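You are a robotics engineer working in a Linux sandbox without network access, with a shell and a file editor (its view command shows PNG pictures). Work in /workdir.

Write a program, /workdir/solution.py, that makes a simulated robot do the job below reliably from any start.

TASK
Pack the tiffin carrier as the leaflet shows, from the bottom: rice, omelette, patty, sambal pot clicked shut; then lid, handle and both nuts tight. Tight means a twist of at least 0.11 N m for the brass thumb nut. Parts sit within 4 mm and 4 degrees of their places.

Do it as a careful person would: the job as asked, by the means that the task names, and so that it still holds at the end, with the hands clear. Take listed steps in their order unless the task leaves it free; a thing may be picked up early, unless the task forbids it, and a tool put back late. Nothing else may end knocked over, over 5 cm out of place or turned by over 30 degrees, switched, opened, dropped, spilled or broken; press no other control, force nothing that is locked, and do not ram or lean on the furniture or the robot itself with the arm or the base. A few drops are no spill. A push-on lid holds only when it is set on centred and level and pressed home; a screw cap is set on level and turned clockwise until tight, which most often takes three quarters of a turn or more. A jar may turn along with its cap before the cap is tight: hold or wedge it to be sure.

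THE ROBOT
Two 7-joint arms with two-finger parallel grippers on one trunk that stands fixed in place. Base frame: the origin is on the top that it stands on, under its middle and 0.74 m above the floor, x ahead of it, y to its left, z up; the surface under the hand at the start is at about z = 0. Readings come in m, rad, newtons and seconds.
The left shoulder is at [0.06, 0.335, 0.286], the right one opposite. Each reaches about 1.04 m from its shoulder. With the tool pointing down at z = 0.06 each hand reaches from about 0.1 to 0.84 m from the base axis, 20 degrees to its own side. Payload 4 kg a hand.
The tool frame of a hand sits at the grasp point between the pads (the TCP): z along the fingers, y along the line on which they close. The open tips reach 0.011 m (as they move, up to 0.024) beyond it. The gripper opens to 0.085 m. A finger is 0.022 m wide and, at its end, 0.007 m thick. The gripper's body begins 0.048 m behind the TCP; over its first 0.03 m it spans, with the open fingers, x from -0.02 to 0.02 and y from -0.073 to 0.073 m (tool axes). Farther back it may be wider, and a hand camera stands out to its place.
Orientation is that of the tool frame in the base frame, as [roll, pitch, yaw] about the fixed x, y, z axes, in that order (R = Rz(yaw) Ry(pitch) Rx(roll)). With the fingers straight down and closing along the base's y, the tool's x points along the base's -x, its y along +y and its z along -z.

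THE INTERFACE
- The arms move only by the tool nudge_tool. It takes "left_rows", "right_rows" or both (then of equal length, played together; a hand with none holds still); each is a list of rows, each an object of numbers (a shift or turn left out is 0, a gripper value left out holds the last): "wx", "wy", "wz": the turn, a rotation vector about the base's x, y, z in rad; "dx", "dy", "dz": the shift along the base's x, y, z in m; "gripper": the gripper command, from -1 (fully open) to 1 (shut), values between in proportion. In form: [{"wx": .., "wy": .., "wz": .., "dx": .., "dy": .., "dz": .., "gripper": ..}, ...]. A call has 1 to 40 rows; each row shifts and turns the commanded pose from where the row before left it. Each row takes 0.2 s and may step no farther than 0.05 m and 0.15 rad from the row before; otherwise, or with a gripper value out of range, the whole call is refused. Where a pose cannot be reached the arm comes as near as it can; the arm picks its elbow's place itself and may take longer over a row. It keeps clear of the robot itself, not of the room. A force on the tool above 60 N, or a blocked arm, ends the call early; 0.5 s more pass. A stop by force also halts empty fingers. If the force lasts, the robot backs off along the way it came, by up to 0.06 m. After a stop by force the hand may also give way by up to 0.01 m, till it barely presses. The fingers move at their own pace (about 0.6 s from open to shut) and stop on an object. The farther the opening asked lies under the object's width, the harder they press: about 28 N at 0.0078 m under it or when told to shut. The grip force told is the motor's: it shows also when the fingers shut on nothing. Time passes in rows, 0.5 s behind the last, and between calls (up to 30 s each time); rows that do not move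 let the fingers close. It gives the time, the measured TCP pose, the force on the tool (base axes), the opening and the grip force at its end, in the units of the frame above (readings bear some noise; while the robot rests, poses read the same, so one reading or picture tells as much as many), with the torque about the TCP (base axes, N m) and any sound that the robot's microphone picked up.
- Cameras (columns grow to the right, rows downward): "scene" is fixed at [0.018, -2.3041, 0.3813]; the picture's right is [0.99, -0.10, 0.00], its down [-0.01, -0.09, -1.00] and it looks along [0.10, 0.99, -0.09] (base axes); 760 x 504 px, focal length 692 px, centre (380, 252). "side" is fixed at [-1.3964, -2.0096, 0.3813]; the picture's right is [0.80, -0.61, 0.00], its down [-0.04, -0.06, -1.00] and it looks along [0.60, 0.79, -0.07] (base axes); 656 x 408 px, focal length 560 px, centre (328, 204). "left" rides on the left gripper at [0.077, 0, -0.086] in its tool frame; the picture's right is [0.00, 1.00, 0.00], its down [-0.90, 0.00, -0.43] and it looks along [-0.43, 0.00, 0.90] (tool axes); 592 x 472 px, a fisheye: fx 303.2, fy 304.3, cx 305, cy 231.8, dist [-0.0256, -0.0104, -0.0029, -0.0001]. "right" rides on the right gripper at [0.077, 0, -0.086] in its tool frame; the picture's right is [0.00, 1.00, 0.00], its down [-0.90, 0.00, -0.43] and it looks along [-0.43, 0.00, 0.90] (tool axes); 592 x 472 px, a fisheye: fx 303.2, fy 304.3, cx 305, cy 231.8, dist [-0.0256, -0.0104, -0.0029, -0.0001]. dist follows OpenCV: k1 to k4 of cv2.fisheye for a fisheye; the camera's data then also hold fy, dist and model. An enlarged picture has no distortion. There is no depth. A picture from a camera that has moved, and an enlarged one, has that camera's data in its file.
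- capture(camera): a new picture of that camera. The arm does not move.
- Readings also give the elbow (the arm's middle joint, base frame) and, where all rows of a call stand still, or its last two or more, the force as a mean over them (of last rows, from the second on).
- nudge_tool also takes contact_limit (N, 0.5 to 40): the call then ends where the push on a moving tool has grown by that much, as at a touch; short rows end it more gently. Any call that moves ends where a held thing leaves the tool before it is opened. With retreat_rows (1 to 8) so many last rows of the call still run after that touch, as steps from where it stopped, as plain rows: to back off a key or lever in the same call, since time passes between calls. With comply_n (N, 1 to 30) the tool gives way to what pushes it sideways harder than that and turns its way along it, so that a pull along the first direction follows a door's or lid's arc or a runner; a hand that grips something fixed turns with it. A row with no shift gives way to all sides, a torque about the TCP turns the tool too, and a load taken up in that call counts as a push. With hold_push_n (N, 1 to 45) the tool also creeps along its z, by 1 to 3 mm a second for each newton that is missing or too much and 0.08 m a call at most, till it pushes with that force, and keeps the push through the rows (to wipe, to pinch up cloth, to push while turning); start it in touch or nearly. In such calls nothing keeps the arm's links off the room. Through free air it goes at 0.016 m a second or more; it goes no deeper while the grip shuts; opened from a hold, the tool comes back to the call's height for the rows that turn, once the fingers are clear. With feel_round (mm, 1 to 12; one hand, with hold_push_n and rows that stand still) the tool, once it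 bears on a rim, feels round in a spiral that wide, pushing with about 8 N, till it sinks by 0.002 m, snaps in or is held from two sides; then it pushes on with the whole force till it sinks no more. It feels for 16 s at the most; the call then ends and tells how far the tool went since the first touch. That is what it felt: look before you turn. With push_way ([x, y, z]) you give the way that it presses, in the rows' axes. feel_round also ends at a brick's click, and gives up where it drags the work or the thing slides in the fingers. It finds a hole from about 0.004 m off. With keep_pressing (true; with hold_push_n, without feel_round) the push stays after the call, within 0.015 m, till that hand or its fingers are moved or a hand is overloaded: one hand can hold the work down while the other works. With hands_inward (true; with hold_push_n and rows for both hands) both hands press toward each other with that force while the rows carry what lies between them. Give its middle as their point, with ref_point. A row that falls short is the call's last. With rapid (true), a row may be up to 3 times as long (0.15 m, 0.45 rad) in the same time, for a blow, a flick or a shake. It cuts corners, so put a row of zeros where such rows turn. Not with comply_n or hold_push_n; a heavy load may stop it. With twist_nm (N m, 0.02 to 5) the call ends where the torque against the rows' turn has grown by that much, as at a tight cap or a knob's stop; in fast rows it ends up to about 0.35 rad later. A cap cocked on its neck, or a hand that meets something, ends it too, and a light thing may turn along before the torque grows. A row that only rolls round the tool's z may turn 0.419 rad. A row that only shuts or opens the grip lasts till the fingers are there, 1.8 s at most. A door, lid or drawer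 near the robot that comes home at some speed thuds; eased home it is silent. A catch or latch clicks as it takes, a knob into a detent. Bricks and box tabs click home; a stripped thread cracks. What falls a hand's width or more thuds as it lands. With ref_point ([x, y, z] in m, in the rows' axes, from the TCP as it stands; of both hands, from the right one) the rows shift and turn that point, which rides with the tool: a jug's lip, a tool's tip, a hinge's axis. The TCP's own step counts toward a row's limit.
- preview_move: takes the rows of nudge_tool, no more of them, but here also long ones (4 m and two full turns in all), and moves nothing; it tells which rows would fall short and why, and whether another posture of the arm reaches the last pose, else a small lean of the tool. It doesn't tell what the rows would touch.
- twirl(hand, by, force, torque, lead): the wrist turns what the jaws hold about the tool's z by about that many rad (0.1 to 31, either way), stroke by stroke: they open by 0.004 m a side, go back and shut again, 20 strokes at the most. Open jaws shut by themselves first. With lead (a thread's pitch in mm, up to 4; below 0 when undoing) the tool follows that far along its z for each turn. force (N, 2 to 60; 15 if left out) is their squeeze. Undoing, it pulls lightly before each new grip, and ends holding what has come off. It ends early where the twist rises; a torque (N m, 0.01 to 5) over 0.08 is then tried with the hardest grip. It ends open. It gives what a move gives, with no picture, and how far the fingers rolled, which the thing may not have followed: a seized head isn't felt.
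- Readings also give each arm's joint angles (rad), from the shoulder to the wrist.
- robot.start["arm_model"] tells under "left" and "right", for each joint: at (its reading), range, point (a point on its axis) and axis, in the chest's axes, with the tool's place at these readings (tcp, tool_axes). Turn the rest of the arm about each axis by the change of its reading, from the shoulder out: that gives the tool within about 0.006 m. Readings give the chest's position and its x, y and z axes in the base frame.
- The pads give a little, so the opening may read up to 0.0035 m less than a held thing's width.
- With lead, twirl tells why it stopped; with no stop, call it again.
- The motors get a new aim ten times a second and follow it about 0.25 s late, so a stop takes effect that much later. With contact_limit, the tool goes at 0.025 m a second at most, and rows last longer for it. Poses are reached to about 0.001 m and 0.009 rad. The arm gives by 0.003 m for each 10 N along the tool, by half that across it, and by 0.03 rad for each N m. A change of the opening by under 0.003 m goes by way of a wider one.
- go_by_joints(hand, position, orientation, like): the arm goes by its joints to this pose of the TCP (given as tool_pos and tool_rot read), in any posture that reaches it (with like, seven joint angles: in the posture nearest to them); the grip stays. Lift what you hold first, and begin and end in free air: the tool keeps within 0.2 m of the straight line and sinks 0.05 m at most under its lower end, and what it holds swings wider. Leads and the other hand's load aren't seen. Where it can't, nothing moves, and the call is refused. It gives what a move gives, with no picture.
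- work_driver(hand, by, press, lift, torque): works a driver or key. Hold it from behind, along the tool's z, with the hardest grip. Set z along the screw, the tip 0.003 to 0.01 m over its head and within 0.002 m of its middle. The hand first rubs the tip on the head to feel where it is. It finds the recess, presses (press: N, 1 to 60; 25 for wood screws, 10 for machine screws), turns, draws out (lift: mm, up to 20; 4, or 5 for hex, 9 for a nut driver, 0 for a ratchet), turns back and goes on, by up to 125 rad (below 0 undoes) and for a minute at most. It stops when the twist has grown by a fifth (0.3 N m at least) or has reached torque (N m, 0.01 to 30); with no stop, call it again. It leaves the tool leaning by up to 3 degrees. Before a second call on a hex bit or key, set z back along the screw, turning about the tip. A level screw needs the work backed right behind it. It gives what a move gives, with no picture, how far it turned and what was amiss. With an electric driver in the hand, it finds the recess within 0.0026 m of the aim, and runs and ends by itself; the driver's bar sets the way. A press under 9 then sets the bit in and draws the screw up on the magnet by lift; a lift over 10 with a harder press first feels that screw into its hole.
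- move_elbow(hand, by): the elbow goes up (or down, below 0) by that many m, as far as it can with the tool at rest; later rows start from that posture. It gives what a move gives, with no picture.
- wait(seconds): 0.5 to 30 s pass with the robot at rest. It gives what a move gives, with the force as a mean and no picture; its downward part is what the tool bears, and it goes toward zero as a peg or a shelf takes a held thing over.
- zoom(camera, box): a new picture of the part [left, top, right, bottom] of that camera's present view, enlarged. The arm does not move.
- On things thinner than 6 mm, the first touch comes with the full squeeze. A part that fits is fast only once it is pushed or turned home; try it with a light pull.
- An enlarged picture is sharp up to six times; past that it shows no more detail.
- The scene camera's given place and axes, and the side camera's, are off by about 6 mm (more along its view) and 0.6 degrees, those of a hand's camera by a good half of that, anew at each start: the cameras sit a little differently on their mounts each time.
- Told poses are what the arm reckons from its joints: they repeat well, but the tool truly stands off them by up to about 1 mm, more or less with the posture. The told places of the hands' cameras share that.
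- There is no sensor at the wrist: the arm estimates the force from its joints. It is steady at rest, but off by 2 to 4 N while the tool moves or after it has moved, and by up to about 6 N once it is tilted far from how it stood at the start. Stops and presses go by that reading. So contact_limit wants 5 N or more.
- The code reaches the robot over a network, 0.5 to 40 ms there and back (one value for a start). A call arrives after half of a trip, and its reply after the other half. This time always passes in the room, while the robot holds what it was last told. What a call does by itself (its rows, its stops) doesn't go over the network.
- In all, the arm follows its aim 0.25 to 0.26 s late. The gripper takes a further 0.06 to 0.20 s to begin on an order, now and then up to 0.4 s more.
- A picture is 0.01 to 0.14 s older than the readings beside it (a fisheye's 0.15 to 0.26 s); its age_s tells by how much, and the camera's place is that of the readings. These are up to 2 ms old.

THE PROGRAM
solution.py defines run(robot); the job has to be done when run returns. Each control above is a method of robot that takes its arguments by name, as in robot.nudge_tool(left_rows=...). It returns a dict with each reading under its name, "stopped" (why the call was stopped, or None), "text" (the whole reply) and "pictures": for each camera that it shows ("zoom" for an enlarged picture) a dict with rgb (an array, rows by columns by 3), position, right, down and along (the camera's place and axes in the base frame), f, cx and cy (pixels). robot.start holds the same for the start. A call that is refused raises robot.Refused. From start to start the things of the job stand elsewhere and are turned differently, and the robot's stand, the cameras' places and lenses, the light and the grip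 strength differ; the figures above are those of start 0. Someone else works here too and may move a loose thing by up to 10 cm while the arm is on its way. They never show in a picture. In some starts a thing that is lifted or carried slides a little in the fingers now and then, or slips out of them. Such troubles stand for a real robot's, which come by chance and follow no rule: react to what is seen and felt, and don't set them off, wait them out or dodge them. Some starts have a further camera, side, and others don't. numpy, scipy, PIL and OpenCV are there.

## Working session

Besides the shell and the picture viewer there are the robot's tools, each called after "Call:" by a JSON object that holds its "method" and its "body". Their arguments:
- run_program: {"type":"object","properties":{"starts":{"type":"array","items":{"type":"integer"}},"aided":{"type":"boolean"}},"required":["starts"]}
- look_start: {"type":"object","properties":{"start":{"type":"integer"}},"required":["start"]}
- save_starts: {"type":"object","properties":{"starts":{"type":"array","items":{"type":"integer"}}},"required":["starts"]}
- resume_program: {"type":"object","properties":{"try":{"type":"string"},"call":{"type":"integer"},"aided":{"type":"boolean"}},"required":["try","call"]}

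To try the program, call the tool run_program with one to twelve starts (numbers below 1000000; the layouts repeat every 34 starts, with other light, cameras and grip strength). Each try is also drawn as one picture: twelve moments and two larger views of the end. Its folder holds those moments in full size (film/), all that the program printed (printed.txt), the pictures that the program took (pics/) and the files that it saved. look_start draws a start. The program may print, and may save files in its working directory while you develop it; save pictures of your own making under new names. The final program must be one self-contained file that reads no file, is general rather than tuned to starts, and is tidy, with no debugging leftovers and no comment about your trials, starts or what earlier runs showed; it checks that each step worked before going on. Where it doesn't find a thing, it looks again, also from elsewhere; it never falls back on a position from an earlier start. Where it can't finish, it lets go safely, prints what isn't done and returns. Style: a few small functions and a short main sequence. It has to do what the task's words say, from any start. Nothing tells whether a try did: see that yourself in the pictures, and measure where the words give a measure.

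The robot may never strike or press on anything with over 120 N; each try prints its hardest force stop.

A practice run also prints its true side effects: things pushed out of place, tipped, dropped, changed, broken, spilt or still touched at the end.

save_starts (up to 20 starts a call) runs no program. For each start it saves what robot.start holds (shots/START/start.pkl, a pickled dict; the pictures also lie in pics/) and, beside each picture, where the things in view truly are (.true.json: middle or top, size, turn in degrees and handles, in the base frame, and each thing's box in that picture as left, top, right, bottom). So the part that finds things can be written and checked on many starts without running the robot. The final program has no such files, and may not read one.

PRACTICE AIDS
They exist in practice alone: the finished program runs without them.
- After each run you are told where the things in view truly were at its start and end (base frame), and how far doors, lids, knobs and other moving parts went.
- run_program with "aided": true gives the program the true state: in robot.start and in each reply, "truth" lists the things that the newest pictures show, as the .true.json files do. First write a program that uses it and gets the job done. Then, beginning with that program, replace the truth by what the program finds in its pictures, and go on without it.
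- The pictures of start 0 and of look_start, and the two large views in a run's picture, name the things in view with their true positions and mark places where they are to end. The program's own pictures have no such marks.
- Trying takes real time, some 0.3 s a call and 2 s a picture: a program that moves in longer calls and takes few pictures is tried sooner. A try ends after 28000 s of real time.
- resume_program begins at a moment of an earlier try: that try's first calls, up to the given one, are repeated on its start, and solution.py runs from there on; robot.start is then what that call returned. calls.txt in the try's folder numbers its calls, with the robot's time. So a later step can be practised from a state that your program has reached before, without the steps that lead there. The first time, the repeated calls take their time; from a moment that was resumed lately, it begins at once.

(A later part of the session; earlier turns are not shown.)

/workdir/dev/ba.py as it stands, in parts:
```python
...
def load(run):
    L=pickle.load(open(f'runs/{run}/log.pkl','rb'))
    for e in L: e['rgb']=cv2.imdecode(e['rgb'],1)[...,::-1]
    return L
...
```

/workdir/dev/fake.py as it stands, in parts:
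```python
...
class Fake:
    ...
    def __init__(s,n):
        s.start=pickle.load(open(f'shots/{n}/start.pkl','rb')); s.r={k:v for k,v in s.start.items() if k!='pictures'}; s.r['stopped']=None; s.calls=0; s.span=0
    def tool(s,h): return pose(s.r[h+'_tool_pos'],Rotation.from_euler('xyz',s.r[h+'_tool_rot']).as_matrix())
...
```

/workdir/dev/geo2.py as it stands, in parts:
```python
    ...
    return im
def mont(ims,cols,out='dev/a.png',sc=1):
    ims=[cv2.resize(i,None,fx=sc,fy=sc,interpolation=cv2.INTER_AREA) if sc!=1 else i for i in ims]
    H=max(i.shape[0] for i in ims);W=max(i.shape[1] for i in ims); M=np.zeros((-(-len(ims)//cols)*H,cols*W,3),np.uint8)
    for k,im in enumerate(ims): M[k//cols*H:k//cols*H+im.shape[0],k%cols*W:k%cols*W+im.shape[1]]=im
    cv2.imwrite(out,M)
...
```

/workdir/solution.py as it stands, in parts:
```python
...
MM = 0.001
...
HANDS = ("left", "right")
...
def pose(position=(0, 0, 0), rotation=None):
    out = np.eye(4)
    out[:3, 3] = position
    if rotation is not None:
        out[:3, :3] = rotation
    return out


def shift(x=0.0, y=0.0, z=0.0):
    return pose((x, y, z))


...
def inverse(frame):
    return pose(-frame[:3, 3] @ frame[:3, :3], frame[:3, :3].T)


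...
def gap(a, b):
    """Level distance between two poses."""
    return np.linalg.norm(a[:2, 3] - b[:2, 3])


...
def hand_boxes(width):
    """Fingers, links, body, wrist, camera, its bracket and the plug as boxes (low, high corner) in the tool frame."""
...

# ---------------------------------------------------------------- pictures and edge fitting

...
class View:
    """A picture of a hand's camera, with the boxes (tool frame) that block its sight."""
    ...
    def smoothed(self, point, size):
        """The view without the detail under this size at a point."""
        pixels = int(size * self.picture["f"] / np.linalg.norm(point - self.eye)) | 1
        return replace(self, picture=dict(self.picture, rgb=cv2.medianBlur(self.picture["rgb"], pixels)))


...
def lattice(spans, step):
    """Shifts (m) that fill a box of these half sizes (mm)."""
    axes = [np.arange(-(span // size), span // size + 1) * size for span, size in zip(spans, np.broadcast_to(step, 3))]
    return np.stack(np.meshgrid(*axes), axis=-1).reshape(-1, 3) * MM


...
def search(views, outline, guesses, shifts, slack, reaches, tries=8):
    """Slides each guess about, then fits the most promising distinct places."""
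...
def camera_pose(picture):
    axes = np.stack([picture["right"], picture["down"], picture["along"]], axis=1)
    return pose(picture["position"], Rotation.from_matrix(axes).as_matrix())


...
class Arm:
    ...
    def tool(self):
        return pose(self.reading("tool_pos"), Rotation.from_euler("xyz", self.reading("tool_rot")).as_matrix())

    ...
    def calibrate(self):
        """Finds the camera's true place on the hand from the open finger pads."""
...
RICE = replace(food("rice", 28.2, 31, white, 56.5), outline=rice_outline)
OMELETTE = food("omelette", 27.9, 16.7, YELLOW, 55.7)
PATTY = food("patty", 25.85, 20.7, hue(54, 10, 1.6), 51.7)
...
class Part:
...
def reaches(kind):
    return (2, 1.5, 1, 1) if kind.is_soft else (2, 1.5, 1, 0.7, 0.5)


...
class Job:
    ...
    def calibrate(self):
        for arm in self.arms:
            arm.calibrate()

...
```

```bash
cd /workdir; cat > dev/verify.py <<'E'
import json,glob,cv2,numpy as np,sys,pickle
sys.path.insert(0,'.')
from solution import *
np.set_printoptions(precision=1,suppress=True)
F={103:(.279,.220,89),106:(.247,.039,141),109:(.161,-.061,-127),113:(.265,-.159,160),123:(.233,-.009,-73),127:(.301,.166,7)}
def pic(j): return dict(json.load(open(j)),rgb=cv2.imread(j[:-5]+'.png')[...,::-1].copy())
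class Rb:
    Refused=ValueError
    def __init__(s,n):
        s.start=pickle.load(open(f'shots/{n}/start.pkl','rb')); s.z=iter(sorted(glob.glob(f'runs/026_start{n}/pics/*zoom*.json')))
    def wait(s,**k): return dict(s.start,stopped=None)
    def zoom(s,**k): return {'pictures':{'zoom':pic(next(s.z))}}
ims=[]
for s,kind,z,n in((103,RICE,9,239),(106,OMELETTE,51,276),(109,PATTY,93,392),(113,RICE,9,119),(123,OMELETTE,51,363),(127,OMELETTE,51,259),(127,PATTY,93,357)):
    rb=Rb(s); P=pose((*F[s][:2],.008))@shift(z=z*MM); d=pic(f'runs/026_start{s}/pics/{n:03d}_zoom.json'); out=[]
    for h in HANDS:
        a=Arm(rb,h); told=a.mount; a.calibrate(); tool=camera_pose(d)@inverse(told)
        v=View(d,tool@a.mount,tool,hand_boxes(.065)[:10]).smoothed(Part(kind,P).middle,.0025)
        pl,sc=search([v],kind.outline,[P],lattice((9,9,0),1),(3,3,.7,1.5,1.5,0),reaches(kind))
        out.append(f'{h}: off {gap(pl,P)*1e3:.1f} mm score {sc:.2f}')
    print(s,kind.name,*out,sep=' | ')
for s in (106,):
    Z=sorted(glob.glob(f'runs/026_start{s}/pics/*zoom*.png'))
    for j in Z[-12:]:
        im=cv2.resize(cv2.imread(j),(360,360)); cv2.putText(im,f'{s} {j.split("/")[-1][:3]}',(5,24),0,.8,(0,255,255),2); ims.append(im)
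cv2.imwrite('dev/a.png',np.vstack([np.hstack(ims[i:i+4]) for i in (0,4,8)]))
E
python dev/verify.py
```

```text
103 | rice | left: off 1.1 mm score 0.47 | right: off 1.5 mm score 0.71
106 | omelette | left: off 0.9 mm score 0.96 | right: off 10.0 mm score 0.51
109 | patty | left: off 6.2 mm score 0.61 | right: off 2.8 mm score 0.82
113 | rice | left: off 2.7 mm score 0.61 | right: off 0.8 mm score 0.66
123 | omelette | left: off 2.1 mm score 0.89 | right: off 1.9 mm score 0.58
127 | omelette | left: off 0.2 mm score 0.96 | right: off 0.9 mm score 0.46
127 | patty | left: off 2.2 mm score 0.92 | right: off 3.1 mm score 0.52
```

View /workdir/dev/a.png

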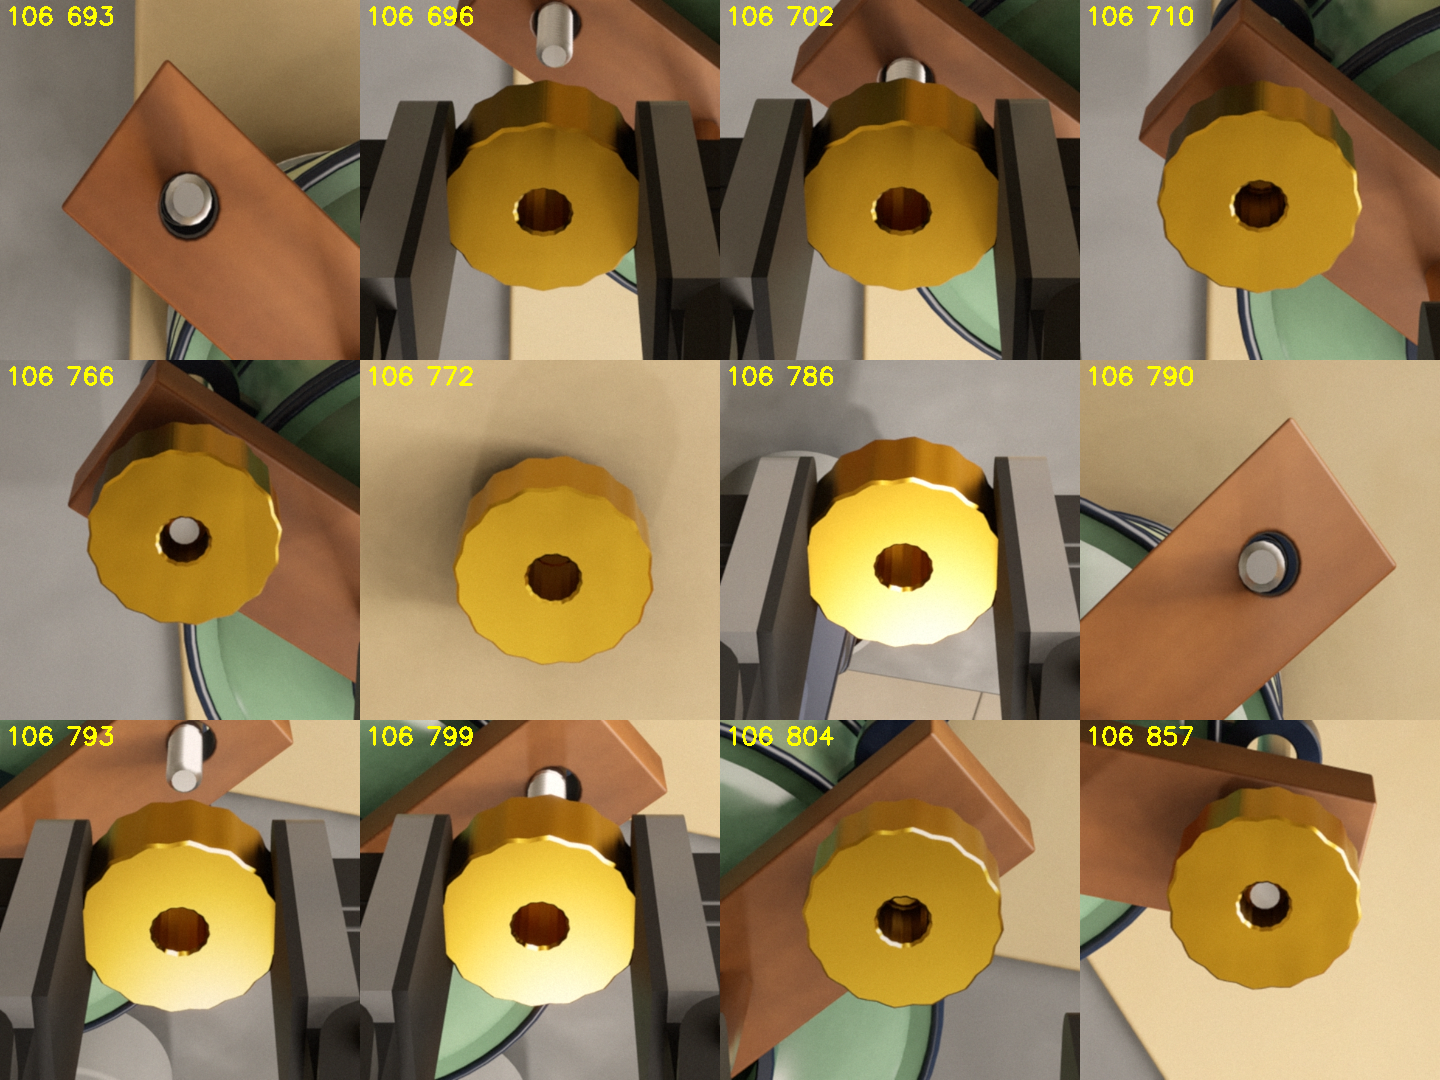

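```bash
cd /workdir; cmp solution.py runs/026_start103/solution.py && echo same; md5sum solution.py; cat runs/026_start*/printed.txt | grep -v "^The carrier" | sed 's/ in row [0-9]*//; s/(left hand)\|(right hand)//' | cut -c1-70 | sort | uniq -c; grep -L Trouble runs/026_start*/printed.txt
```

```text
same
0b6469965372b87f7c8bf403c784c9c2  solution.py
      7 Trouble: stopped : the held thing left the tool; the commanded pose is
      2 Trouble: the fingers have no proper hold on the handle
      2 Trouble: the fingers have no proper hold on the nut
      1 Trouble: the fingers have no proper hold on the omelette
      1 Trouble: the fingers have no proper hold on the tin
      1 Trouble: the nut could not be taken up
      1 Trouble: the pot lid is not where it was
      1 Trouble: the sambal pot is not where it was
      1 Trouble: the tin does not show between the fingers
      1 Trouble: the tin is not where it was
runs/026_start110/printed.txt
runs/026_start113/printed.txt
runs/026_start119/printed.txt
runs/026_start127/printed.txt
```

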